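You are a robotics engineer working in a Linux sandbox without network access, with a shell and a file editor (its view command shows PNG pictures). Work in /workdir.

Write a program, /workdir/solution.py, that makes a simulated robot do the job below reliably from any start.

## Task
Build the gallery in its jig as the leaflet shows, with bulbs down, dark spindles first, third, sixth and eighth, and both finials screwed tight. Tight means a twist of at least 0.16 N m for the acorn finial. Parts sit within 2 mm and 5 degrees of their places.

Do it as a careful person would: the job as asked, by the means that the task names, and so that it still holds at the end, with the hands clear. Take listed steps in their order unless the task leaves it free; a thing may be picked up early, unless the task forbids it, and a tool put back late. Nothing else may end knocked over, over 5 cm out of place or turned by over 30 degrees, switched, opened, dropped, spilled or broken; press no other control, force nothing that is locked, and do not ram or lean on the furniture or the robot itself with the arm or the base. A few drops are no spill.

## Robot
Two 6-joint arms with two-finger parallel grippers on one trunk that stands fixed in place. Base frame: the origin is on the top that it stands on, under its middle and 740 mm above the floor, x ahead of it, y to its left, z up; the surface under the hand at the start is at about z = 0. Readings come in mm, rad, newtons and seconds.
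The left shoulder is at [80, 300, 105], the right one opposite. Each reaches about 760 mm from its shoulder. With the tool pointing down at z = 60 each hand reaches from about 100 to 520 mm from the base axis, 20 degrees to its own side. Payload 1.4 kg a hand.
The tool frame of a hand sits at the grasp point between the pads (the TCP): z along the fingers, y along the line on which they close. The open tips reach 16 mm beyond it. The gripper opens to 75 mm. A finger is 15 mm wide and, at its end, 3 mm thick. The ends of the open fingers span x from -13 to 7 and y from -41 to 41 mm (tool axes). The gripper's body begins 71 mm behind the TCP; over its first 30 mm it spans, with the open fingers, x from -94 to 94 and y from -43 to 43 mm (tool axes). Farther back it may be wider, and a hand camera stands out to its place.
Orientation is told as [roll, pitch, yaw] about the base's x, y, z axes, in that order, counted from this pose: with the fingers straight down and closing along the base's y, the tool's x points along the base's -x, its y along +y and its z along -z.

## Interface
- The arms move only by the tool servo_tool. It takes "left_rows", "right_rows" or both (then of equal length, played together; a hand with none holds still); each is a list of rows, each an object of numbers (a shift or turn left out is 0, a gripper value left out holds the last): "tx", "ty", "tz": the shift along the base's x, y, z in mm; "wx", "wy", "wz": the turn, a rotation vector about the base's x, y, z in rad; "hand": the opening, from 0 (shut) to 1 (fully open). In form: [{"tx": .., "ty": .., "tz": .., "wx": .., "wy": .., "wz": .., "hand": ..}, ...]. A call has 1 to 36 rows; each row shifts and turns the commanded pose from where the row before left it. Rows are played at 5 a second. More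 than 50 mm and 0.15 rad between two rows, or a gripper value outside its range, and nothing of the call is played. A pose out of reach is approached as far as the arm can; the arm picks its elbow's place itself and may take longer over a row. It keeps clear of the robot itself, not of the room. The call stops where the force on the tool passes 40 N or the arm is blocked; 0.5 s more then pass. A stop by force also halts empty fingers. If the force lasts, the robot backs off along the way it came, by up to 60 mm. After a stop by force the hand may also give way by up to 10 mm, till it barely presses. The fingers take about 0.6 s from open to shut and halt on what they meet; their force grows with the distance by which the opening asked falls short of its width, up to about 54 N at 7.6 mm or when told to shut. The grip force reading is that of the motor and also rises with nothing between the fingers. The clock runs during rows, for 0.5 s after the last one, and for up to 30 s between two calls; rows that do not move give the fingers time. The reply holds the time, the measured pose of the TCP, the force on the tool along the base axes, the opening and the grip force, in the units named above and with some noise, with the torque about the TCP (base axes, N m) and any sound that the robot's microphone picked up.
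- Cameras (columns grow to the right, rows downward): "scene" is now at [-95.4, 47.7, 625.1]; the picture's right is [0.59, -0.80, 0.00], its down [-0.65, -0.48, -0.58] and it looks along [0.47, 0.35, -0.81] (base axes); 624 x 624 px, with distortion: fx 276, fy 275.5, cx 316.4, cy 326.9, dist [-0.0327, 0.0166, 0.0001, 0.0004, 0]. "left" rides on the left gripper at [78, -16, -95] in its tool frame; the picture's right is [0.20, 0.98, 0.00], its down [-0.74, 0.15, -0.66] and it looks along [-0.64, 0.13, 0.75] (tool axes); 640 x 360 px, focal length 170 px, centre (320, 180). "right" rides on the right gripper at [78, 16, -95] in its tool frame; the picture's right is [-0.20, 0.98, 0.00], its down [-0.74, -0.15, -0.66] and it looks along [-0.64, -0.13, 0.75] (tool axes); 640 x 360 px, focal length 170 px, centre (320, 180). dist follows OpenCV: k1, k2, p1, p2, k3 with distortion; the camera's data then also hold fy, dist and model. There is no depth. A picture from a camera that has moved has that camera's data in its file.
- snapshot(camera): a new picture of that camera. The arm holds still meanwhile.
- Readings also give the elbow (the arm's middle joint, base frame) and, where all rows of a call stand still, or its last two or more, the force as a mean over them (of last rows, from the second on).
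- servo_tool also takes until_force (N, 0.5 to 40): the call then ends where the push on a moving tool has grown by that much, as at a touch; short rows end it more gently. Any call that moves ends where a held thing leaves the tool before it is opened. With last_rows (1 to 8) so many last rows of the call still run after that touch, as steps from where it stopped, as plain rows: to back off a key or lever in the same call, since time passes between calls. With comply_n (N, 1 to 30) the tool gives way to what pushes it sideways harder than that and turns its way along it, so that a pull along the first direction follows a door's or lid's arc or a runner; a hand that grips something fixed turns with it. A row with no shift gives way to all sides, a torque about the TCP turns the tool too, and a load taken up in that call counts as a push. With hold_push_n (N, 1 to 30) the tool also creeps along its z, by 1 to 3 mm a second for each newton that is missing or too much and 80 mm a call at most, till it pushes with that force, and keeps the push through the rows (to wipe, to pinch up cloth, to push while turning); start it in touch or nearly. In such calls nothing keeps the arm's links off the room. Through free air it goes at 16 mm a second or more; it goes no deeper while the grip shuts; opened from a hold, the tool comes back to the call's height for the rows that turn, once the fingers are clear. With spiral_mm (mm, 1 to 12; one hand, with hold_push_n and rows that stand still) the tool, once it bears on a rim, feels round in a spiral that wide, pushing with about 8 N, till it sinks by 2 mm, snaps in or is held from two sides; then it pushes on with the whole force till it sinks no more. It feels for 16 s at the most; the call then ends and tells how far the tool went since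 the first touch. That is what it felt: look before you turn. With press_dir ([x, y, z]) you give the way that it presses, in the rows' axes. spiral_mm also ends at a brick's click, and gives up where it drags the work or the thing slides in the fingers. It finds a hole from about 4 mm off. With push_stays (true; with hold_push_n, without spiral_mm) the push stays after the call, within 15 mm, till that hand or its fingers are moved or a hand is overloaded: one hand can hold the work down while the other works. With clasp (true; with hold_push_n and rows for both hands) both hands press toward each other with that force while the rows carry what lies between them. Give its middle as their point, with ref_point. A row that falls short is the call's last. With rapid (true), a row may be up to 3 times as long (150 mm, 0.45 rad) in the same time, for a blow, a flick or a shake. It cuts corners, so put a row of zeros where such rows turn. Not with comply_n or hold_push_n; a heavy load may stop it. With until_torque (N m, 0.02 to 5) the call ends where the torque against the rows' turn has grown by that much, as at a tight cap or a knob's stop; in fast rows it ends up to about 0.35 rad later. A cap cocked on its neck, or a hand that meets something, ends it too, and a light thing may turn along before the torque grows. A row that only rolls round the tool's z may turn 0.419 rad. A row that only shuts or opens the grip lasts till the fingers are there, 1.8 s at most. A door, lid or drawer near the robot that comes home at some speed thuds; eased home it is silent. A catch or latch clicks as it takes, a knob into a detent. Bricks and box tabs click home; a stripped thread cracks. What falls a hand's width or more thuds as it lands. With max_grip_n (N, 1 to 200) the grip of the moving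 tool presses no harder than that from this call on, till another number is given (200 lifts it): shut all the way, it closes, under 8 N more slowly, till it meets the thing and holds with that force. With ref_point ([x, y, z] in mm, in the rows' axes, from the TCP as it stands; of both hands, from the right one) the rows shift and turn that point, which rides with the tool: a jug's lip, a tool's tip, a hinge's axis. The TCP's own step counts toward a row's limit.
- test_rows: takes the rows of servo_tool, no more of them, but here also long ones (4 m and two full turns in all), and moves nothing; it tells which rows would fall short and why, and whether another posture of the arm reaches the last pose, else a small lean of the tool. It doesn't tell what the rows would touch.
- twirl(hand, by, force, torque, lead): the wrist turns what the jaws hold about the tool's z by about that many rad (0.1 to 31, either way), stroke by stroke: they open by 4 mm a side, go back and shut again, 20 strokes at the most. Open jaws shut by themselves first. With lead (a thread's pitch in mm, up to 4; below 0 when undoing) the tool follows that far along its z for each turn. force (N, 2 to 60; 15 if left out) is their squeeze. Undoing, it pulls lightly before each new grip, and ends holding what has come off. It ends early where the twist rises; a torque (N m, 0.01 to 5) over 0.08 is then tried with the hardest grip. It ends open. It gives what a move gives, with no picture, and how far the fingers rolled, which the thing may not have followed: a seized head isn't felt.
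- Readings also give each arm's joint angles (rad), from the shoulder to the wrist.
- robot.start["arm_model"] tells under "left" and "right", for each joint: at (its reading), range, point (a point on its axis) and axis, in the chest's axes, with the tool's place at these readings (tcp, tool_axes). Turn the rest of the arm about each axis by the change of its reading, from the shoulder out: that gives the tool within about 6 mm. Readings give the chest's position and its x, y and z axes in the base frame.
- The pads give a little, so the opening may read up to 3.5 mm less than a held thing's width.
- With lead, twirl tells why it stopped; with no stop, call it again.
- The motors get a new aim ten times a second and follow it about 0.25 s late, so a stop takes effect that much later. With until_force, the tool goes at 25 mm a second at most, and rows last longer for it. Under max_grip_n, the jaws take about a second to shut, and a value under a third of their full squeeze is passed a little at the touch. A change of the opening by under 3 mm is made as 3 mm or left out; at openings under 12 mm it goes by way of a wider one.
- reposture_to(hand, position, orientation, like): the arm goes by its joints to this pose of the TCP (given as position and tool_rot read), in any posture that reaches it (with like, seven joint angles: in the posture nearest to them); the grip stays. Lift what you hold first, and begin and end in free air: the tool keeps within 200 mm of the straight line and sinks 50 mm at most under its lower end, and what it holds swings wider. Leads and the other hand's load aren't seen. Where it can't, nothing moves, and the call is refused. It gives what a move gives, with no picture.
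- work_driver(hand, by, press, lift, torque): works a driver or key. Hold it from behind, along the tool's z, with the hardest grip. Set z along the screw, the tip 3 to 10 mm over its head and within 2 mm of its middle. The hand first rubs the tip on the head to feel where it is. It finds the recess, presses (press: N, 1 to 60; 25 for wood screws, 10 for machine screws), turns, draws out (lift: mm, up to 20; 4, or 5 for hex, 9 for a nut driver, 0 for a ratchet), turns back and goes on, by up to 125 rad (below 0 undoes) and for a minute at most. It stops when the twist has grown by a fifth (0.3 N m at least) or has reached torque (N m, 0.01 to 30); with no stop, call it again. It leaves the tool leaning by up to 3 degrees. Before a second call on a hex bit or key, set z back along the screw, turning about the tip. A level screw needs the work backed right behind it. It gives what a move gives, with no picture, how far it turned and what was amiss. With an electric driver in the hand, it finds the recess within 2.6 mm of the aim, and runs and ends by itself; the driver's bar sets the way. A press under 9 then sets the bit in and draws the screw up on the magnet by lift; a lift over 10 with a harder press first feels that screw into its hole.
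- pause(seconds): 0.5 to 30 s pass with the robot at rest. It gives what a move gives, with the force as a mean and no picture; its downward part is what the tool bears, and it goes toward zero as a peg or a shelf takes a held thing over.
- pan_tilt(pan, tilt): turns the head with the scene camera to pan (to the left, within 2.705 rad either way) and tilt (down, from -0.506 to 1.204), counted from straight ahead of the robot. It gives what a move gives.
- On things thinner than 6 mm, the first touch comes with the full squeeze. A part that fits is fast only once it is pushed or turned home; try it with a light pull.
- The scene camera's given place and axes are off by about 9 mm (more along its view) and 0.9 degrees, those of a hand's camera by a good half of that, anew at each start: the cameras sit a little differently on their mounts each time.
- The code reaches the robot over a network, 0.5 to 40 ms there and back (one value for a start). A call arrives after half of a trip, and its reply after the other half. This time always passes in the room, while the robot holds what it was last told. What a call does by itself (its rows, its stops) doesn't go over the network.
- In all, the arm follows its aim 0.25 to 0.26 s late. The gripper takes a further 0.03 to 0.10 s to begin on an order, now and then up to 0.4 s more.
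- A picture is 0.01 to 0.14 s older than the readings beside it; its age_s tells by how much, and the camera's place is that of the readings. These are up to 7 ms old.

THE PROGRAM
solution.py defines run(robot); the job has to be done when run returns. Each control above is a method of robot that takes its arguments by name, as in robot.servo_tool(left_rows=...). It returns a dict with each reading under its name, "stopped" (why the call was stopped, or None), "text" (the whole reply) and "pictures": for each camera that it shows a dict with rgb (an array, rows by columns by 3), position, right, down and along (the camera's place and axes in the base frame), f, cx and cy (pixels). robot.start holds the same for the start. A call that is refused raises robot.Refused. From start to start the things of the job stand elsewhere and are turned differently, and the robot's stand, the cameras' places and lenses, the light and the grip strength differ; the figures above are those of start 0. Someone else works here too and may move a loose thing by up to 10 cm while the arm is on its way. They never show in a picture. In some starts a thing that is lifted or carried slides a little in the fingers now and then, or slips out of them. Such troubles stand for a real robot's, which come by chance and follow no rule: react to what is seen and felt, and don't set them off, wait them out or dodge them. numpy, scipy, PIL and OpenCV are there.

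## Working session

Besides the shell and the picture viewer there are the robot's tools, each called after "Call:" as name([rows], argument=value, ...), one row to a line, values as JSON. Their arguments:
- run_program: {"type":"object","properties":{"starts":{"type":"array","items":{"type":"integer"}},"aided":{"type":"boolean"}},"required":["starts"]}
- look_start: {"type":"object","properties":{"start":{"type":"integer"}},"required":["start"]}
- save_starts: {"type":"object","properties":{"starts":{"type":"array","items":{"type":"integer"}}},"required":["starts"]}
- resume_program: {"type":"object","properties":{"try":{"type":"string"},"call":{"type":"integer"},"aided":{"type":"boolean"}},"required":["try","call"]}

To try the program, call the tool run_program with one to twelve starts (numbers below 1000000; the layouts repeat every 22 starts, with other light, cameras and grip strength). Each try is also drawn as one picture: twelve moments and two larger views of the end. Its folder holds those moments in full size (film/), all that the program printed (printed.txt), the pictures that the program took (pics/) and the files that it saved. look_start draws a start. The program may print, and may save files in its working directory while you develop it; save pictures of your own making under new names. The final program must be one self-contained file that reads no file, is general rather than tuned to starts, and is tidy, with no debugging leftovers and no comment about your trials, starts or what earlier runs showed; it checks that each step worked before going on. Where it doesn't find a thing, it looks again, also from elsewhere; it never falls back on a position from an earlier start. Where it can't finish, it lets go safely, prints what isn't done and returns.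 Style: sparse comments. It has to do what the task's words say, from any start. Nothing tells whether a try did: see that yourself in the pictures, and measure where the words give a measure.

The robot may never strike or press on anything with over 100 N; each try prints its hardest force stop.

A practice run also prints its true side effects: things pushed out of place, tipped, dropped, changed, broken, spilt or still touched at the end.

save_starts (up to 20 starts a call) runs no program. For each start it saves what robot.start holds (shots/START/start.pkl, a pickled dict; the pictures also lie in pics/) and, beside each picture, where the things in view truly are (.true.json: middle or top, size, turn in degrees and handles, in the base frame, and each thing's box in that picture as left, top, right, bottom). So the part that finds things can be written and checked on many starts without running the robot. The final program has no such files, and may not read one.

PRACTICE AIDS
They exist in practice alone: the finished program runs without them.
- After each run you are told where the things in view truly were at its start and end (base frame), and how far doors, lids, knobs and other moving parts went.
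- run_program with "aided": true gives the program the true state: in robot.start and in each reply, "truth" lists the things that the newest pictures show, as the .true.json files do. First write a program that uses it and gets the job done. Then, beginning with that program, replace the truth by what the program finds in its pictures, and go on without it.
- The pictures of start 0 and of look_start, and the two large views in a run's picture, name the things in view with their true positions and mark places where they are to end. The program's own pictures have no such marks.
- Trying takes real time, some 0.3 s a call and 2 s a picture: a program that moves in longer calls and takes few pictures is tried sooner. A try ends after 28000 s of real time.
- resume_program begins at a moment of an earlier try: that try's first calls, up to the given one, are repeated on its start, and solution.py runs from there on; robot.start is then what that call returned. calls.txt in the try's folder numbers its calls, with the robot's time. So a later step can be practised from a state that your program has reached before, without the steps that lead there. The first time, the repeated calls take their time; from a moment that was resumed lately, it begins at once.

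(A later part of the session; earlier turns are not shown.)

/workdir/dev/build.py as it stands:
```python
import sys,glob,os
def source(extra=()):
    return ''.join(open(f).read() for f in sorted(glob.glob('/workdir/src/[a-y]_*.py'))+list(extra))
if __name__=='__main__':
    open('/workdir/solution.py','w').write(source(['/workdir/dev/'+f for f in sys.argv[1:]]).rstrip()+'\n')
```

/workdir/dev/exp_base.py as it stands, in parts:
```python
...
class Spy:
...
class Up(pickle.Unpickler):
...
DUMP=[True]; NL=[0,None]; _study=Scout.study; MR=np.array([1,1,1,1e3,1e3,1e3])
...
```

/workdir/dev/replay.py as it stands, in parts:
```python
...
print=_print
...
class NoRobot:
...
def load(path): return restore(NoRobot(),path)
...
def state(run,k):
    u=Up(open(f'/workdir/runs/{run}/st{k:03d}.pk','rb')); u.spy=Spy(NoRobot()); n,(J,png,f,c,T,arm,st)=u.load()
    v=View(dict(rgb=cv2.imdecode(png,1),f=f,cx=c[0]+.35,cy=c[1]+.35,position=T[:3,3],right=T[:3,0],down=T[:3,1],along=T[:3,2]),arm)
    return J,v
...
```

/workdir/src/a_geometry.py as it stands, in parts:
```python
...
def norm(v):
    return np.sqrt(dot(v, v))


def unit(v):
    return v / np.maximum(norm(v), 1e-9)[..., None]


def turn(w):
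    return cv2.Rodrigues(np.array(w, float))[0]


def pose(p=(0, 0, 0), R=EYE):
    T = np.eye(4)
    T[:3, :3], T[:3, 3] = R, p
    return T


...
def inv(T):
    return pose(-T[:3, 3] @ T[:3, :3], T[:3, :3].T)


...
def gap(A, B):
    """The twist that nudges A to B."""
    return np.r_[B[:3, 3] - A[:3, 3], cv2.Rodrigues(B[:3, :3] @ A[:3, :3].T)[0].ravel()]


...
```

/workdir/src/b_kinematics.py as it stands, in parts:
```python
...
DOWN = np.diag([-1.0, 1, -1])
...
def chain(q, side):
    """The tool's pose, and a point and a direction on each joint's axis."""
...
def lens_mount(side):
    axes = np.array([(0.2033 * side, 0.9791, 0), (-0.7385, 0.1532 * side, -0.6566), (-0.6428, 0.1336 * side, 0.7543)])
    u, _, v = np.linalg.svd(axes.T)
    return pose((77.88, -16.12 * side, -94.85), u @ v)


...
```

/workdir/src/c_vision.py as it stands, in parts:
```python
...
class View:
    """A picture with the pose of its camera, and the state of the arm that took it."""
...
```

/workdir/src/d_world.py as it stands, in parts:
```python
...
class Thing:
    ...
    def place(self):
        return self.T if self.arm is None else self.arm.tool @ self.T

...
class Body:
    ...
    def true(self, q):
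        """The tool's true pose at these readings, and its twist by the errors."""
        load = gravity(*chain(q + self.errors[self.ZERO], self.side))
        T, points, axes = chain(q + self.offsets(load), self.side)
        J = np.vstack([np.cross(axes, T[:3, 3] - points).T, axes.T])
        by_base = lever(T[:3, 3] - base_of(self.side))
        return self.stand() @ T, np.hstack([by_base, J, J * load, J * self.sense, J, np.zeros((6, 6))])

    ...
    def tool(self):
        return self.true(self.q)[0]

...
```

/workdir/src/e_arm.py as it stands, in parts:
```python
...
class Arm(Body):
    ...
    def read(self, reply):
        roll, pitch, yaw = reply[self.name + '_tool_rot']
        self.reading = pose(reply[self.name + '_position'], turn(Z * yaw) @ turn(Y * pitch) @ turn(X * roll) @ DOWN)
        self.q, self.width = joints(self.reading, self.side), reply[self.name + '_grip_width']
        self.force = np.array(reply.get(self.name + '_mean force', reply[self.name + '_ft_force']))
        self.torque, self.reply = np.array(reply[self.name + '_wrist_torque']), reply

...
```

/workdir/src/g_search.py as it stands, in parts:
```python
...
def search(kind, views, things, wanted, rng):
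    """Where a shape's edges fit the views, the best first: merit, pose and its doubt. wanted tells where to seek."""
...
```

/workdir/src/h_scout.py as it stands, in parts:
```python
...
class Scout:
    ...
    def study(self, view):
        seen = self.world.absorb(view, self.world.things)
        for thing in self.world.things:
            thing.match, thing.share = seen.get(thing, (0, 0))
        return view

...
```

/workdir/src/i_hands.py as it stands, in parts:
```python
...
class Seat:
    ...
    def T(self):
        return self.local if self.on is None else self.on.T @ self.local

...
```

```bash
cd /workdir; grep CHECKPOINT runs/036_start102/log.txt | tail -3; cat > /tmp/t13.py <<'EOF'
exec(open('/workdir/dev/replay.py').read())
run,lo,hi=sys.argv[1],int(sys.argv[2]),int(sys.argv[3])
Q={int(r[0]):r for r in np.loadtxt(f'runs/{run}/q.txt')}
calls={}
for k in range(lo,hi+2):
    u=Up(open(f'/workdir/runs/{run}/st{k:03d}.pk','rb')); u.spy=Spy(NoRobot()); calls[k]=u.load()[0]
for k in range(lo,hi+1):
    J,v=state(run,k); J.study(v); a=J.active; t=a.held
    seat=min((s.seat for s in J.steps if s.parts[0].kind==t.kind),key=lambda s:norm(s.T[:3,3]-t.place[:3,3]))
    print('look',k,'rel',t.place[:3,3]-seat.T[:3,3]-Z*seat.entry,'axis',t.place[:2,2]*1e3)
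    for n in range(calls[k]+1,calls[k+1]):
        if n in Q:
            r=Q[n]; P=a.true(r[8:14])[0]@t.T; C=a.true(r[2:8])[0]@t.T
            print('  ',n,'is',(P[:3,3]-seat.T[:3,3]-Z*seat.entry).round(1),'cmd',(C[:3,3]-seat.T[:3,3]-Z*seat.entry).round(1),'axis',(P[:2,2]*1e3).round(),'F',r[14:17].round())
EOF
python /tmp/t13.py 036_start102 110 116
```

```text
CHECKPOINT top rail call 463 t 607
CHECKPOINT finial 2 call 700 t 915
CHECKPOINT finial 1 call 1491 t 1724
  look 1 [0] t0 [-0.1 -0.6  0.  -0.9 -0.8 -2.3] fo82 to69 po59 *fi90 st95 sp79 sp89 sp79 sp87 sp96 sp92 sp94 le64 [-0.1 -0.2 -0.4 -1.2  1.8  1. ]
look 110 rel [-2.11  1.53 14.58] axis [ 9.06 -4.68]
   717 is [-1.   0.1  5.1] cmd [ 0.  -0.   4.4] axis [ 8. -5.] F [ 3. -0.  2.]
  look 2 [0] t0 [ 0.2  0.5  0.1  0.  -1.2  3.6] fo65 to77 po52 *fi93 st94 sp85 sp86 sp90 sp95 sp92 sp96 le57 [ 0.2 -0.  -0.2 -0.1  3.1  0. ]
look 111 rel [-1.39  0.42  4.17] axis [ 8.68 -5.71]
   719 is [-0.6  0.5  2.9] cmd [ 0.6 -0.1  2.6] axis [10. -2.] F [-0. -0.  1.]
   720 is [-0.2 -0.2  2.2] cmd [ 0.9 -0.4  1.7] axis [ 4. -0.] F [3. 0. 2.]
   721 is [ 1.5 -0.3  2. ] cmd [ 1.1 -0.3  0.9] axis [-5. -0.] F [ 1. -1.  4.]
   722 is [2.1 0.9 2. ] cmd [ 0.3 -0.   0.4] axis [-2.  0.] F [-2.  0.  0.]
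   723 is [ 0.9 -0.1  1.5] cmd [-1.1 -0.4 -0.2] axis [-4.  1.] F [2. 1. 3.]
   724 is [0.7 0.7 1.5] cmd [-1.8 -0.5 -0.7] axis [ 3. -1.] F [-2.  1.  1.]
   725 is [0.1 0.1 1.1] cmd [-2.2 -1.  -1. ] axis [ 3. -1.] F [-2.  1.  1.]
   726 is [ 0.5  0.3 -2. ] cmd [-2.4 -0.9 -6.1] axis [-1. -1.] F [-1.  1.  8.]
   727 is [-2.3  1.2  5.8] cmd [ 0.  -0.1  8.1] axis [14. -5.] F [-2.  2. -3.]
   728 is [-2.6  0.9  2.1] cmd [-2.1 -0.7  2.5] axis [13. -4.] F [ 2. -1.  4.]
  look 3 [0] t0 [ 0.1  0.1 -0.2  0.4  0.2  0.7] fo59 to81 po64 *fi86 st96 sp77 sp85 sp82 sp97 sp91 sp92 sp92 le54 [ 0.1 -0.  -0.1 -0.6 -1.   0.5]
look 112 rel [-2.99  0.56  1.04] axis [11.18 -4.17]
   730 is [-1.7  0.4  1.6] cmd [-0.7 -1.5  2.4] axis [ 9. -4.] F [-2.  1.  0.]
   731 is [-1.1  0.9  1.3] cmd [ 0.4 -1.7  2. ] axis [11. -4.] F [-1.  1.  1.]
   732 is [0.  1.3 1.5] cmd [ 1.2 -2.1  1.4] axis [8. 1.] F [-0.  0.  3.]
   733 is [0.5 0.1 1.6] cmd [ 1.3 -2.6  1.1] axis [ 4. -4.] F [-2.  1.  2.]
   734 is [ 2.   0.8 -2. ] cmd [ 1.  -2.9 -4.5] axis [-2.  0.] F [ 0. -0.  7.]
   735 is [ 2.9 -0.1 -2.1] cmd [-0.8 -3.5 -7. ] axis [-13.   2.] F [-3.  3.  8.]
   736 is [-0.4  0.3  7.8] cmd [-0.  -0.1  7.8] axis [ 8. -4.] F [-0. -0.  0.]
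   737 is [-0.4 -0.7  4.5] cmd [ 0.6 -2.   4.3] axis [9. 9.] F [ 2. -1.  3.]
  look 4 [0] t0 [ 0.3 -0.3 -0.1 -0.1 -1.  -3.7] fo82 to76 po75 *fi95 st95 sp96 sp76 sp98 sp92 sp92 sp94 le50 [ 0.2 -0.  -0.  -0.5 -3.7  0.4]
look 113 rel [-1.07 -2.1   3.41] axis [4.29 8.99]
   739 is [-0.4 -1.2  2.3] cmd [ 0.4 -1.5  2.8] axis [9. 8.] F [-2.  1. -2.]
   740 is [-0.6 -0.3  2.2] cmd [0.5 0.2 2.2] axis [5. 8.] F [ 2. -2.  2.]
   741 is [0.5 0.4 2. ] cmd [0.8 1.3 1.4] axis [ 2. 10.] F [ 1. -2.  4.]
   742 is [ 0.6 -0.1  2. ] cmd [0.3 1.7 0.8] axis [-4.  9.] F [ 1. -1.  6.]
   743 is [ 0.3 -0.5  2.2] cmd [-0.5  1.9  0.1] axis [ 1. -2.] F [-3.  1. -0.]
   744 is [ 0.3 -0.4  2. ] cmd [-1.2  2.  -0.7] axis [ 1. -2.] F [-2.  1.  4.]
   745 is [1.4 0.4 2. ] cmd [-1.7  2.6 -1.6] axis [ 3. -2.] F [-3.  0.  2.]
   746 is [ 6.5 -0.3  2.2] cmd [-2.7  3.3 -7.4] axis [-27.   4.] F [-1. -0.  9.]
   747 is [0.8 0.3 7.8] cmd [-0.3  0.9  7.9] axis [ 5. -2.] F [ 2. -1.  1.]
   748 is [-1.9  1.7  1.7] cmd [-1.8  1.7  1.4] axis [21. -9.] F [ 1. -0.  1.]
  look 5 [0] t0 [ 0.1 -0.1 -0.4 -0.3  0.6 -0.6] fo58 to81 po66 *fi95 st97 sp55 sp89 sp86 sp99 sp93 sp95 sp94 le52 [-0.   0.  -0.2 -0.8 -1.1  0.7]
look 114 rel [-2.24  1.21  0.88] axis [19.36 -7.16]
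   750 is [-1.4  0.3  1.2] cmd [-0.8 -0.1  1.4] axis [12. -5.] F [ 2. -0.  2.]
   751 is [-1.4 -0.2  0.8] cmd [-0.1 -1.5  1.5] axis [13. -7.] F [-2.  1. -2.]
   752 is [-1.2 -0.3  0.5] cmd [ 0.8 -2.1  1.4] axis [15. -6.] F [-1.  1. -1.]
   753 is [-1.  -0.3 -0.4] cmd [ 1.6 -2.8  1.8] axis [11. -3.] F [-0.  0.  0.]
   754 is [-0.8 -0.3  0.2] cmd [ 2.2 -3.5  2.8] axis [13. -3.] F [-3.  2. -3.]
   755 is [-0.8 -0.4  0.6] cmd [ 2.8 -4.1  3.3] axis [ 9. -3.] F [ 0. -0.  0.]
   756 is [-0.8 -1.1  0.8] cmd [ 3.3 -4.6  3.6] axis [ 9. -4.] F [-3.  1. -2.]
   757 is [ 1.8 -0.4 -1.5] cmd [ 4.  -4.5 -1.2] axis [1. 3.] F [2. 0. 5.]
   758 is [ 3.6 -1.  -1.5] cmd [ 2.6 -4.5 -3.8] axis [-14.   5.] F [0. 2. 5.]
   759 is [ 4.  -1.3 -1.5] cmd [-0.9 -4.7 -6.5] axis [-10.   2.] F [-0.  3.  8.]
   760 is [-3.1  0.1  4.9] cmd [ 0.  -1.5  8. ] axis [22. -7.] F [ 0.  0. -2.]
   761 is [ 2.8 -1.2  7. ] cmd [ 4.7 -2.4  7.4] axis [-6. 10.] F [-2. -1.  0.]
  look 6 [0] t0 [-0.1  0.4  0.3  0.  -1.2  0.5] fo91 to72 po74 *fi90 st95 sp75 sp76 sp86 sp93 sp95 sp93 le55 [ 0.3  0.  -0.1 -0.3 -5.7  0.3]
look 115 rel [ 2.07 -1.72  6.28] axis [-11.48  11.18]
   763 is [1.7 0.5 4.5] cmd [ 3.5 -1.1  4.3] axis [-1. 13.] F [-1. -0.  2.]
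   764 is [ 1.8 -0.7  2.6] cmd [ 2.8 -0.7  1.9] axis [5. 5.] F [-3.  2. -0.]
   765 is [ 1.8 -0.7  2.4] cmd [ 1.8 -0.1  0.6] axis [4. 4.] F [-0.  1.  2.]
   766 is [ 2.3 -0.2  2.5] cmd [ 1.   0.4 -0.3] axis [-1.  5.] F [ 1. -1.  6.]
   767 is [ 2.7 -0.5  2.5] cmd [-0.1  0.9 -1.3] axis [1. 2.] F [-0.  2.  5.]
   768 is [3.6 0.4 2.3] cmd [-1.5  1.2 -2.4] axis [-1.  1.] F [-3. -2.  3.]
   769 is [ 3.2 -0.7  2.5] cmd [-3.5  1.1 -3.4] axis [-1.  1.] F [-0.  0.  7.]
   770 is [ 5.8 -0.7  1.6] cmd [-4.   1.5 -8.3] axis [-22.   1.] F [-1.  1. 10.]
   771 is [0.  0.5 7.7] cmd [0.6 0.3 7.9] axis [ 7. -3.] F [ 0. -0. -2.]
   772 is [-3.7  0.4  2.6] cmd [-5.5  0.9  0.6] axis [ 18. -14.] F [-2.  1.  2.]
  look 7 [0] t0 [-0.   0.2  0.2  0.3 -1.1  0.2] ji82 fo71 to80 po74 *fi82 st93 sp79 sp87 sp83 sp90 sp92 sp94 sp94 le48 [-0.1  0.  -0.3 -0.1  8.6  0.1]
look 116 rel [-3.69  0.79  1.99] axis [ 25.1  -15.78]
   774 is [-3.4  1.6  3.1] cmd [-4.1  0.3  0.1] axis [ 18. -12.] F [ 2. -2.  5.]
   775 is [0.2 1.1 3.3] cmd [-2.5 -0.9 -0.8] axis [ 7. -6.] F [-1. -0.  6.]
   776 is [3.7 0.7 3.4] cmd [-3.1 -1.3 -2.3] axis [-12.   7.] F [ 1. -0.  8.]
   777 is [ 3.7 -0.   3.3] cmd [-5.2 -1.6 -2.7] axis [-11.   7.] F [-0.  1.  5.]
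   778 is [ 3.7 -0.3  3.3] cmd [-5.4 -1.9 -2.8] axis [-8. -2.] F [-2.  3.  3.]
   779 is [ 3.7 -0.4  3.2] cmd [-5.4 -2.1 -2.9] axis [-8. -2.] F [-1.  3.  3.]
   780 is [ 3.6 -0.2  3.3] cmd [-5.3 -1.9 -3. ] axis [-8. -1.] F [-0.  1.  6.]
   781 is [ 8.9 -0.1  2.9] cmd [-5.3 -1.4 -7.9] axis [-36.  -1.] F [0. 1. 9.]
   782 is [0.1 0.4 8. ] cmd [-0.8  0.4  8.1] axis [ 8. -7.] F [-2.  1. -3.]
   783 is [-1.1  0.   3. ] cmd [-2.7 -1.6  0.7] axis [21. -1.] F [-2.  1.  3.]
```

```bash
cd /workdir; head -9 runs/035_start59/printed.txt | cut -c1-150; cat > /tmp/t14.py <<'EOF'
exec(open('/workdir/dev/replay.py').read())
for st in (0,1,2,3,4,5,6,14):
    d=pickle.load(open(f'/workdir/shots/{st}/start.pkl','rb'))
    for h,s in (('left',1),):
        r,p,y=d[h+'_tool_rot']; T=pose(d[h+'_position'],turn(Z*y)@turn(Y*p)@turn(X*r)@DOWN); v=View(d['pictures'][h])
        print(st,h,gap(lens_mount(s),inv(T)@v.T)*MR,v.f)
for run in sys.argv[1:]:
    Q={int(r[0]):r for r in np.loadtxt(f'runs/{run}/q.txt')}; out=[]
    for p in sorted(glob.glob(f'runs/{run}/pics/*_left.json')):
        n=int(p.split('/')[-1].split('_')[0])
        if n-1 in Q and Q[n-1][1]==1:
            d=json.load(open(p)); u,_,w=np.linalg.svd(np.array([d['right'],d['down'],d['along']]).T); C=pose(d['position'],u@w); T=chain(Q[n-1][8:14],1)[0]
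            out.append(np.r_[gap(T,C@inv(lens_mount(1)))*MR, gap(lens_mount(1),inv(T)@C)*MR])
    out=np.array(out); print(run,len(out),'\n base mean',out.mean(0)[:6],'sd',out.std(0)[:6],'\n tool mean',out.mean(0)[6:],'sd',out.std(0)[6:])
EOF
python /tmp/t14.py 036_start102 036_start101 036_start100 036_start109
```

```text
arrive t3.3 lag q [ 13.2   8.5  -0.7  -8.7  10.8  14.1] xyz [ -1.8   2.5   0.7] F [  0.5  -1.6   1.8]
pause t4.3 lag q [ 13.5   9.1  -1.4  -8.6  10.9  14.4] xyz [ -1.9   2.6   0.6] F [  0.8  -0.9   2.2]
pause t5.4 lag q [ 14.0   9.3  -1.4  -8.7  11.2  14.9] xyz [ -1.9   2.7   0.6] F [  1.0  -1.0   1.5]
pause t6.4 lag q [ 14.0   7.3   0.1 -10.3  11.2  14.9] xyz [ -1.9   2.7   0.6] F [  0.8  -0.7   1.7]
pause t7.4 lag q [ 14.0   7.4  -0.4  -9.9  11.2  14.9] xyz [ -1.9   2.7   0.5] F [  0.8  -0.7   1.6]
pause t8.5 lag q [ 14.0   7.4  -0.4  -9.9  11.2  14.9] xyz [ -1.9   2.7   0.5] F [  0.8  -0.7   1.3]
pause3 t12.0 lag q [ 13.8   7.9  -1.0  -9.8  11.1  14.7] xyz [ -2.0   2.7   0.4] F [  0.7  -0.6   1.0]
zero row t12.7 lag q [ 13.8   7.9  -1.0  -9.8  11.1  14.7] xyz [ -2.0   2.7   0.4] F [  0.7  -0.7   0.9]
zero row t13.5 lag q [ 13.8   7.9  -1.0  -9.8  11.1  14.7] xyz [ -2.0   2.7   0.4] F [  0.7  -0.7   0.9]
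0 left [-0.2   0.18 -0.24 -0.42  0.77 -1.05] 170.2
1 left [-0.3  -0.24  0.1  -0.36 -0.5   0.28] 170.2
2 left [ 0.19  0.18 -0.06  1.05  0.08 -0.82] 170.2
3 left [-0.71 -0.23 -0.09 -0.22  0.61 -0.47] 170.2
4 left [ 0.19 -0.01 -0.03 -1.23 -0.1   1.31] 170.2
5 left [ 0.08 -0.32  0.07  0.65 -0.47 -0.8 ] 170.2
6 left [ 0.13  0.04 -0.06  0.4   1.07 -0.15] 170.2
14 left [-0.06  0.39 -0.02  0.83  0.98 -0.43] 170.2
036_start102 177 
 base mean [-13.45  -2.48  -1.76  -0.01  -2.91 206.74] sd [  92.37  213.8    46.35  178.87  234.4  1169.12] 
 tool mean [   3.61   19.78   -9.17  -40.62   -3.84 -193.84] sd [ 123.16  138.39   79.82  450.25  189.4  1103.94]
036_start101 104 
 base mean [ -1.2    7.88  -3.34  21.17 -18.2  -94.94] sd [  61.6   223.99   44.78  279.69  209.31 1436.13] 
 tool mean [-21.31  13.62  -2.51  25.63 -25.67  95.78] sd [ 144.96  137.42   67.69  389.38  197.77 1411.76]
036_start100 123 
 base mean [ -4.82   8.82   5.18 -15.46  13.66 189.09] sd [  97.84  240.44   47.28  159.15  177.04 1060.15] 
 tool mean [  -9.51   -0.3   -11.4   -82.62    4.57 -163.15] sd [122.48 173.29 102.4  420.49 151.09 991.79]
036_start109 97 
 base mean [ -3.88  23.38  -2.67   8.96 -21.97 262.  ] sd [  63.89  211.89   50.09  187.6   223.1  1367.68] 
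 tool mean [ -21.79   22.89   -0.3   -46.2   -20.88 -246.42] sd [ 142.41  123.77   76.09  484.07  190.81 1300.27]
```

```bash
cd /workdir; cat > /tmp/t14.py <<'EOF'
exec(open('/workdir/dev/replay.py').read())
for run in sys.argv[1:]:
    Q={int(r[0]):r for r in np.loadtxt(f'runs/{run}/q.txt')}; out=[]
    for p in sorted(glob.glob(f'runs/{run}/st[0-9]*.pk')):
        u=Up(open(p,'rb')); u.spy=Spy(NoRobot()); n,(J,png,f,c,T,arm,st)=u.load()
        if n-1 in Q and Q[n-1][1]==arm.side:
            A=chain(Q[n-1][8:14],arm.side)[0]; B=chain(st[0],arm.side)[0]; mv=chain(Q[n-1][2:8],arm.side)[0][2,3]-chain(Q[n-2][2:8],arm.side)[0][2,3] if n-2 in Q else 0
            out.append(np.r_[gap(A,B)*MR, gap(pose(),inv(A)@B)*MR,mv])
    out=np.array(out); print(run,len(out),'\n base mean',out.mean(0)[:6],'sd',out.std(0)[:6],'\n tool mean',out.mean(0)[6:12],'sd',out.std(0)[6:12]); print(' after down',out[out[:,12]<-2].mean(0)[:6],' after up',out[out[:,12]>2].mean(0)[:6])
EOF
python /tmp/t14.py 036_start102 036_start101 036_start100 036_start109 036_start108 034_start59
```

```text
036_start102 208 
 base mean [-0.   -0.57 -1.03 -0.58 -0.44 -1.38] sd [0.46 0.3  0.17 0.55 0.63 0.68] 
 tool mean [ 0.79 -0.5   0.84  0.85 -0.16  1.12] sd [0.25 0.18 0.16 0.73 0.81 0.61]
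 after down [-0.12 -0.49 -1.02 -0.62 -0.52 -1.37]  after up [ 0.2  -0.73 -0.98 -0.55 -0.4  -1.38]
036_start101 133 
 base mean [-0.2   0.09 -0.03 -0.59  0.6  -0.52] sd [0.15 0.15 0.17 0.63 0.58 0.69] 
 tool mean [ 0.06  0.04 -0.02  0.23  0.34  0.41] sd [0.22 0.21 0.16 0.94 0.76 0.61]
 after down [-0.21  0.07  0.01 -0.64  0.53 -0.65]  after up [-0.19  0.12 -0.05 -0.55  0.65 -0.51]
036_start100 145 
 base mean [-0.28  0.03 -0.06  0.05  0.49 -0.28] sd [0.16 0.16 0.16 0.64 0.6  0.67] 
 tool mean [ 0.19 -0.07 -0.04  0.06  0.31  0.25] sd [0.18 0.25 0.16 0.78 0.65 0.58]
 after down [-0.3   0.04 -0.09  0.08  0.47 -0.33]  after up [-0.28  0.02 -0.06  0.04  0.56 -0.34]
036_start109 128 
 base mean [ 0.28 -0.29 -0.03 -1.11 -0.08 -0.57] sd [0.17 0.17 0.19 0.61 0.58 0.66] 
 tool mean [-0.05 -0.31  0.06  0.72  0.31  0.34] sd [0.29 0.2  0.17 0.81 0.96 0.61]
 after down [ 0.28 -0.27 -0.01 -1.31 -0.04 -0.65]  after up [ 0.27 -0.3  -0.05 -1.11 -0.07 -0.51]
036_start108 153 
 base mean [ 0.07  0.13 -0.07 -1.14 -0.8   0.05] sd [0.2  0.16 0.23 0.67 0.56 0.74] 
 tool mean [-0.03  0.02  0.05  0.46 -0.04 -0.32] sd [0.25 0.2  0.2  0.86 1.24 0.81]
 after down [ 0.03  0.11 -0.1  -1.07 -0.87  0.13]  after up [ 0.13  0.2  -0.05 -1.04 -0.75  0.06]
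034_start59 168 
 base mean [ 0.5  -0.07  0.06 -2.13 -2.61 -0.94] sd [0.21 0.17 0.33 0.63 0.68 0.68] 
 tool mean [-0.27 -0.26  0.01  1.81 -0.97  0.5 ] sd [0.33 0.34 0.27 1.55 2.45 0.8 ]
 after down [ 0.52 -0.07  0.1  -2.15 -2.54 -1.02]  after up [ 0.5  -0.07  0.07 -2.05 -2.7  -0.93]
```

```bash
cd /workdir; for s in 100 108; do grep -n "^PLAN finial\|does not go" -A1 runs/036_start$s/log.txt | cut -c1-110; done; grep -h "^LETGO" runs/03[346]*/log.txt | awk '{k=$2; for(i=1;i<=NF;i++) if($i=="left") v=$(i+1); if(v<5 && $0!~/lost/){s[k]+=v; q[k]+=v*v; n[k]++}} END{for(k in n) print k,n[k],s[k]/n[k],sqrt(q[k]/n[k]-(s[k]/n[k])^2)}'
```

```text
243:PLAN finial [392. 534.  25.] lean 1 left tilt 30 cost 0.4 z [ 0.4   0.31 -0.86] yz -0.01 direct 0.2s
244-  look 84 [462] t606 [-0.1  1.   0.1  1.3 -0.6  3.7] fi96 fi96 bo95 
--
280:Trying again: the finial does not go in.
281-  look 99 [585] t704 [-0.3 -0.6 -0.3  0.1  0.7 -3.1] ji97 to81 *fi100 st99 le52 [-0.   0.  -0.1 -0.8  0.7 
--
394:PLAN finial [474. 477.  26.] lean 1 left tilt 20 cost 0.2 z [ 0.34  0.11 -0.93] yz 0.00 direct 0.2s
395-  look 123 [807] t987 [ 0.4 -0.2  0.3  0.3 -2.1 -0.5] fi97 le56 bo84 
225:PLAN finial [400. 720.  25.] lean 1 left tilt 30 cost 0.4 z [ 0.37  0.36 -0.86] yz -0.00 direct 0.1s
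226-  look 79 [440] t589 [-0.6  0.4  0.1 -0.3  0.3  2.8] fi94 fi86 bo100 
--
336:PLAN finial [399. 809.  14.] lean 90 left tilt 130 cost 3.0 z [-0.01  0.65 -0.76] yz 0.00 STOP [246. -45. 
337-  look 101 [647] t865 [-0.1  0.1  0.   0.1 -0.1  0.5] fi100 bo58 
--
353:PLAN finial [252. -64.  21.] lean 108 right tilt 70 cost 2.8 z [-0.28  0.55 -0.79] yz 0.02 direct 0.3s
354-  look 112 [694] t948 [ 2.5 -0.9  0.3 13.   0.5 -0.4] fi98 st92 
--
405:Trying again: the finial does not go in.
406-  look 127 [830] t1066 [ 0.2  0.7  0.5  1.5 -3.5  0.1] ji60 fo86 to94 po50 po69 fi76 *fi98 sp92 sp79 sp96 
finial 43 -0.244186 0.661324
spindle 181 -0.68232 0.67735
foot 22 0.640909 0.88403
top 22 -0.472727 0.777631
post 43 -0.467442 0.677451
```

```bash
cd /workdir; python /tmp/t13.py 036_start100 86 90 | grep -v "^  look" | cut -c1-100; python /tmp/t13.py 036_start108 114 117 | grep -v "^  look"| cut -c1-100
```

```text
look 86 rel [-1.81 -1.65 11.03] axis [  3.23 -10.31]
   474 is [-0.4  0.8  2.9] cmd [-0.  -0.   4.5] axis [  3. -11.] F [ 4. -3.  2.]
look 87 rel [-0.69 -0.14  1.55] axis [  3.59 -11.69]
   476 is [0.6 1.  2.7] cmd [ 0.5 -0.1  3.9] axis [-6. -3.] F [-5.  2. -3.]
   477 is [0.7 0.9 3. ] cmd [ 0.4 -0.2  3.2] axis [-6. -4.] F [-4.  1. -1.]
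   478 is [ 0.6 -1.2  1.8] cmd [ 0.  -0.6  1.8] axis [-0. -3.] F [-3.  2. -2.]
   479 is [ 0.8 -0.7  1.3] cmd [-0.3  0.1  1.2] axis [ 3. -1.] F [-5.  3. -3.]
   480 is [0.3 0.3 0.5] cmd [-0.7  0.7  1. ] axis [ 6. -2.] F [ 5. -3.  3.]
   481 is [-0.2  0.5 -0.8] cmd [-0.8  0.6 -3.6] axis [-5.  7.] F [ 2. -2.  8.]
   482 is [ 1.1 -1.3  8.1] cmd [0.1 0.1 8.1] axis [-5.  1.] F [-5.  3. -4.]
   483 is [-1.8  0.3  2.8] cmd [-1.   0.1  4.8] axis [ 4. -4.] F [ 4. -2.  1.]
look 88 rel [-1.42  1.32  2.28] axis [ 7.16 -3.68]
   485 is [-1.2  0.2  2.6] cmd [0.1 0.1 4.4] axis [ 3. -2.] F [ 5. -2.  1.]
   486 is [-0.8  0.2  2.4] cmd [ 0.6 -0.4  3.6] axis [ 3. -2.] F [ 2. -2.  1.]
   487 is [-0.7 -0.3  2.6] cmd [ 0.8 -0.9  2.6] axis [ 1. -1.] F [-3.  3. -2.]
   488 is [-1.  -1.2 -1.2] cmd [ 1.  -1.2 -3.5] axis [-1. -1.] F [ 2. -0.  8.]
   489 is [-0.8 -1.4  6.8] cmd [-0.4 -0.6  8. ] axis [-2.  0.] F [ 1. -1. -1.]
   490 is [-1.  -1.3  6.2] cmd [ 0.2 -0.9  5. ] axis [-1. -2.] F [ 0. -2.  2.]
look 89 rel [-0.68 -1.05  6.44] axis [-2.89  0.45]
   492 is [-1.2  1.5  2.2] cmd [0.9 0.6 2.5] axis [ 4. -4.] F [ 3. -2.  2.]
   493 is [0.1 1.7 1.5] cmd [1.6 0.6 1.9] axis [ 1. -2.] F [ 1. -2.  1.]
   494 is [0.2 1.5 1.5] cmd [1.4 0.3 1.5] axis [ 1. -2.] F [ 3. -2.  2.]
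   495 is [-0.5  0.6  0.7] cmd [ 1.  -0.2  1.3] axis [ 1. -2.] F [ 1. -1.  2.]
   496 is [-0.6 -0.3 -0.8] cmd [ 0.9 -0.5 -3.7] axis [-5.  2.] F [ 1. -0.  6.]
   497 is [ 0.1  0.2 -1.6] cmd [ 1.   0.3 -6.2] axis [-3.  1.] F [-5.  4.  3.]
   498 is [ 0.1 -0.1 -2.1] cmd [ 0.6  1.  -8.8] axis [-7.  2.] F [-1. -0. 12.]
   499 is [0.3 1.  5.9] cmd [-0.4  0.8  7.9] axis [-1. -1.] F [-3.  1. -4.]
   500 is [ 1.6 -1.4  5. ] cmd [ 1.5 -2.   5. ] axis [-1. -0.] F [1. 0. 2.]
look 90 rel [ 1.72 -1.1   4.91] axis [-3.34 -1.51]
   502 is [ 0.8 -0.5  1.9] cmd [ 0.5 -1.9  3.1] axis [ 1. -3.] F [ 3. -1.  2.]
   503 is [-0.1 -0.8  1.2] cmd [ 0.1 -2.2  2.7] axis [ 4. -2.] F [ 1. -1. -1.]
   504 is [-0.1 -1.3  1.2] cmd [ 0.2 -2.3  2.5] axis [ 3. -4.] F [-1.  1. -1.]
   505 is [-0.5 -1.3 -0.8] cmd [ 0.3 -2.1 -2.8] axis [-3. -0.] F [ 1. -1.  8.]
   506 is [ 0.7 -1.   8.2] cmd [ 0.1 -0.9  8.1] axis [-4. -0.] F [-4.  2. -4.]
   507 is [-0.2 -0.   5.9] cmd [1.1 0.  5.8] axis [ 0. -3.] F [2. 0. 2.]
look 114 rel [-1.12 -1.46 13.77] axis [ 3.17 13.05]
   705 is [-0.1 -1.   4.2] cmd [-0.   0.   4.5] axis [3. 4.] F [-1. -2.  0.]
look 115 rel [-1.16 -0.65  3.39] axis [-7.97  7.92]
   707 is [ 0.4 -0.9  2.4] cmd [0.1 0.6 3.2] axis [-2.  5.] F [-2. -2. -0.]
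   708 is [ 1.9 -1.1  0.7] cmd [1.4 0.7 2.6] axis [1. 8.] F [-2. -2. -0.]
   709 is [ 2.3 -0.2  1.9] cmd [1.3 0.9 2.8] axis [3. 2.] F [2. 2. 1.]
   710 is [1.2 0.1 1. ] cmd [0.5 0.9 2.4] axis [2. 3.] F [1. 1. 1.]
   711 is [0.9 1.3 0.5] cmd [ 0.1  0.8 -2.7] axis [-0. -4.] F [-0. -1.  3.]
   712 is [1.4 1.5 0.5] cmd [-0.3 -0.6 -5.2] axis [ -3. -12.] F [1. 2. 2.]
   713 is [0.9 2.  0.3] cmd [-0.4 -2.6 -8. ] axis [ -3. -12.] F [ 0. -2.  3.]
   714 is [ 1.  -0.   5.2] cmd [ 1.1 -0.4  8. ] axis [2. 5.] F [-1.  1. -1.]
   715 is [0.1 0.1 4.4] cmd [0.2 0.7 5.9] axis [3. 7.] F [ 1. -1. -0.]
look 116 rel [ 1.59 -1.24  3.76] axis [0.35 9.4 ]
   717 is [-0.3  0.4  3.8] cmd [-0.5  0.9  4.5] axis [-1.  1.] F [0. 0. 1.]
   718 is [-0.5  0.2  2.9] cmd [-0.9  0.9  3. ] axis [ 3. -1.] F [-0.  0.  2.]
   719 is [0.6 0.4 1.9] cmd [-0.7  0.7  1.7] axis [5. 1.] F [1. 2. 1.]
   720 is [-0.2  0.3  1.1] cmd [-1.2  0.6  1.3] axis [6. 2.] F [1. 2. 0.]
   721 is [-0.6  1.8  0.1] cmd [-1.3  0.5 -3.9] axis [ -1. -11.] F [ 0. -1.  3.]
   722 is [ 0.3  1.6 -0.1] cmd [-1.  -1.2 -6.5] axis [-3. -8.] F [-0. -2.  2.]
   723 is [-0.6  2.   0.1] cmd [-1.4 -2.9 -9.2] axis [ -7. -10.] F [2. 1. 3.]
   724 is [0.7 0.3 6.1] cmd [-0.3  0.   7.9] axis [1. 6.] F [-0. -1. -3.]
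   725 is [-1.3  0.5  4.1] cmd [-1.7  0.9  4.6] axis [2. 9.] F [2. 3. 1.]
look 117 rel [-1.4   0.13  3.37] axis [ 0.78 11.4 ]
   727 is [-1.  -0.3  1.7] cmd [-1.3  1.1  3.4] axis [1. 6.] F [ 1. -0. -1.]
   728 is [-0.7  0.3  2.8] cmd [-1.1  1.5  3.2] axis [-2.  1.] F [0. 0. 1.]
   729 is [-0.6  0.6  1.6] cmd [-0.9  1.7  2. ] axis [-2.  1.] F [-1. -4.  0.]
   730 is [-0.5  2.7  0.1] cmd [-0.9  1.6 -3.5] axis [ -8. -12.] F [2. 2. 2.]
   731 is [1.  1.9 0.1] cmd [-0.7 -0.7 -6.1] axis [ -5. -10.] F [-2. -2.  0.]
   732 is [ 0.   1.6 -0.2] cmd [-1.9 -2.4 -8.8] axis [-3. -4.] F [-0. -1.  2.]
   733 is [0.6 0.3 6.9] cmd [-0.2  0.3  8. ] axis [3. 8.] F [-0. -0. -3.]
   734 is [ 0.9 -0.6  3.1] cmd [ 0.2 -0.1  4.9] axis [2. 3.] F [-0.  0. -0.]
```

```bash
cd /workdir; cat > /tmp/t15.py <<'EOF'
exec(open('/workdir/dev/replay.py').read())
import re
kind=sys.argv[1]; DUMP[0]=False
for d in sorted(sum([glob.glob('runs/%s*'%a) for a in sys.argv[2:]],[])):
    Q={int(r[0]):r for r in np.loadtxt(d+'/q.txt')}; L=open(d+'/log.txt').read().split('\n'); cur=None; run=d.split('/')[-1]
    for l in L:
        if l.startswith('PLAN'): cur=[] if l.startswith('PLAN '+kind) and 'direct' in l else None; tilt=re.search(r'(left|right) tilt \S+',l)[0]; last=None
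        elif cur is None: continue
        elif l.startswith('  look'): last=int(l.split()[1]); first=True
        elif l.startswith('    press'):
            n=int(re.search(r'\[(\d+)\]',l)[1])
            if first: cur.append([last,n,n]); first=False
            else: cur[-1][2]=n
        elif l.startswith('LETGO'):
            if 'lost' not in l:
                rows=[]
                for k,n0,n1 in cur:
                    J,v=state(run,k); _study(J,v); a=J.active; t=a.held
                    seat=min((s.seat for s in J.steps if s.parts[0].kind==t.kind),key=lambda s:norm((s.T[:3,3]-t.place[:3,3])[:2]))
                    out=unit(a.tool[:3,0]*[-1,-1,0]); M=np.array([out,np.cross(Z,out),Z])
                    rel=lambda n:M@((a.true(Q[n][8:14])[0]@t.T)[:3,3]-seat.T[:3,3]-Z*seat.entry)
                    if n0-1 in Q and n0 in Q: rows.append('(%.1f %.1f)>(%.1f %.1f %.1f)'%(*rel(n0-1)[:2],*rel(n0)))
                    if rel(n1)[2]<-3: break
                print(run[-3:],tilt[0]+tilt[-2:],' '.join(rows[:4]+(['..%d..'%len(rows)]+rows[-1:])*(len(rows)>4)),'END',rel(n1).round(1),flush=True)
            cur=None
EOF
OMP_NUM_THREADS=1 timeout 570 python /tmp/t15.py finial 034 036
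```

```text
t56 l30 (0.4 -0.1)>(0.2 0.9 -4.1) END [-0.3  0.7 -2.3]
t56 l20 (-0.6 -0.6)>(0.6 -0.5 -0.2) (-0.2 -0.1)>(-0.4 -0.5 -1.7) (-1.3 -0.7)>(-1.5 -0.2 -2.0) (-0.3 -0.7)>(-1.8 -1.0 -2.4) ..8.. (-0.9 0.9)>(-2.5 0.0 -2.2) END [-1.7 -0.3 -0.7]
t57 l40 (0.0 -0.1)>(1.9 -0.8 -1.5) (1.1 -0.8)>(-0.3 -0.7 -2.8) END [-0.2 -1.1 -2.1]
t57 l40 (-0.2 -0.0)>(2.7 -1.2 -2.4) END [ 1.6 -1.3 -2.2]
t58 l20 (-0.3 0.6)>(-0.9 0.2 -3.6) END [-1.   0.4 -2.9]
t58 l40 (-0.1 -0.3)>(4.8 -0.6 1.4) (0.1 -0.7)>(3.1 1.2 -0.1) END [-0.1  0.7 -2.2]
t59 l20 (-0.3 0.5)>(0.6 -0.1 -3.4) END [ 0.9 -0.6 -3.1]
t59 l20 (-0.0 0.7)>(-0.7 0.4 -2.6) END [-0.7  0.4 -2.6]
t63 l20 (0.4 0.4)>(-0.1 1.1 -0.4) (-0.6 -0.3)>(-0.0 0.6 -0.4) (-0.2 -0.0)>(0.6 1.2 -2.9) END [ 0.9  0.3 -3. ]
t63 l30 (-0.3 0.4)>(-0.2 -0.2 -3.1) END [ 1.3  0.4 -3.1]
t64 l30 (-0.3 0.3)>(0.3 0.6 -4.1) END [ 2.   0.1 -4.3]
t64 l50 (0.5 -0.3)>(3.2 0.6 0.2) END [ 1.3 -1.  -1.8]
100 l30 (0.1 0.4)>(-0.4 0.4 -0.8) (-0.5 -0.6)>(-0.3 -1.5 -1.2) (-0.7 0.2)>(-0.4 -0.6 -0.8) (0.5 -1.2)>(0.2 -1.4 -0.8) ..14.. (-0.3 -1.1)>(0.2 -1.3 -1.5) END [ 1.5 -1.5 -2.8]
100 l20 (0.2 0.1)>(0.2 0.3 -1.3) (1.5 0.4)>(-0.7 0.4 -1.4) (-1.0 -0.0)>(-0.7 1.4 -1.2) (0.7 -0.7)>(1.2 -1.2 -3.9) END [ 1.5 -0.5 -3.9]
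101 l30 (0.1 -0.1)>(-0.1 -0.2 -3.8) END [ 0.4 -0.4 -3.9]
101 l40 (-0.1 0.4)>(1.0 1.8 -3.1) END [ 1.5  1.1 -2.5]
102 l40 (0.5 -0.2)>(5.1 -1.0 1.5) (0.1 1.2)>(4.5 -0.4 1.1) (-0.4 0.5)>(4.2 -0.8 1.1) (0.0 -1.5)>(2.8 -2.1 1.2) ..6.. (-1.6 -0.4)>(4.3 -2.5 1.3) END [ 0.9 -1.6 -2.1]
102 l40 (0.1 -0.4)>(0.8 -0.2 -2.4) END [ 1.7 -0.3 -1.9]
103 l20 (-0.2 0.1)>(-0.3 -0.1 -0.8) (0.5 0.0)>(1.0 -0.5 -3.3) END [ 1.1 -0.7 -3. ]
103 l20 (0.0 0.0)>(0.4 0.4 -2.8) END [ 1.   0.4 -2.4]
104 l20 (0.3 -0.2)>(0.9 0.1 -3.3) END [ 1.1  0.4 -2.9]
104 l50 (0.0 0.7)>(1.5 0.4 -2.1) (0.4 -0.4)>(2.0 -0.9 0.1) (-0.7 0.3)>(-0.9 -0.0 -2.6) END [-0.5  0.3 -2. ]
105 l30 (-0.4 1.1)>(-0.3 1.5 0.4) (-0.4 -1.6)>(-0.2 -0.6 -1.6) END [ 0.  -0.6 -2. ]
105 l20 (0.1 0.4)>(-0.3 0.4 -2.1) (0.1 0.6)>(-0.4 0.7 -2.1) (-0.8 0.6)>(-0.3 0.4 -2.6) (0.5 -1.3)>(-0.1 -0.6 -1.9) ..9.. (0.6 -0.9)>(0.2 0.4 -2.8) END [ 0.3  0.  -2.3]
106 l30 (0.2 -0.2)>(0.5 -0.9 -0.6) (1.5 -0.2)>(1.1 -0.8 -3.3) END [ 1.  -0.9 -2.8]
106 l30 (0.5 0.6)>(0.4 -0.1 -3.3) END [ 0.5 -0.5 -3. ]
107 l20 (0.4 0.2)>(1.0 -0.1 -0.9) (-0.1 0.7)>(0.5 0.6 -2.5) (-0.5 1.0)>(0.0 0.6 -0.2) (-0.3 -1.3)>(-0.1 -0.3 -2.7) END [ 0.7 -0.4 -2.1]
107 l30 (-0.2 0.3)>(1.7 0.2 -3.1) END [ 1.5  0.3 -2.3]
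108 l30 (-0.3 -0.6)>(1.8 -1.6 -1.1) (0.4 -0.9)>(0.5 -0.8 -1.4) (1.3 0.6)>(-0.6 -0.1 -4.0) END [ 0.2 -0.5 -4. ]
108 r70 (0.1 -1.2)>(1.3 -0.9 0.5) (0.3 0.2)>(1.8 0.7 0.1) (0.6 0.6)>(2.7 0.5 0.1) (-1.1 -0.7)>(-1.0 -0.4 -1.2) ..16.. (-1.1 -0.5)>(0.1 -1.2 -2.1) END [-0.9 -2.5 -3.4]
109 l30 (0.2 0.4)>(-0.2 1.6 -3.3) END [-0.1  1.6 -3.1]
109 l40 (0.2 0.6)>(4.2 1.8 0.2) END [ 0.7  0.6 -2.4]
```

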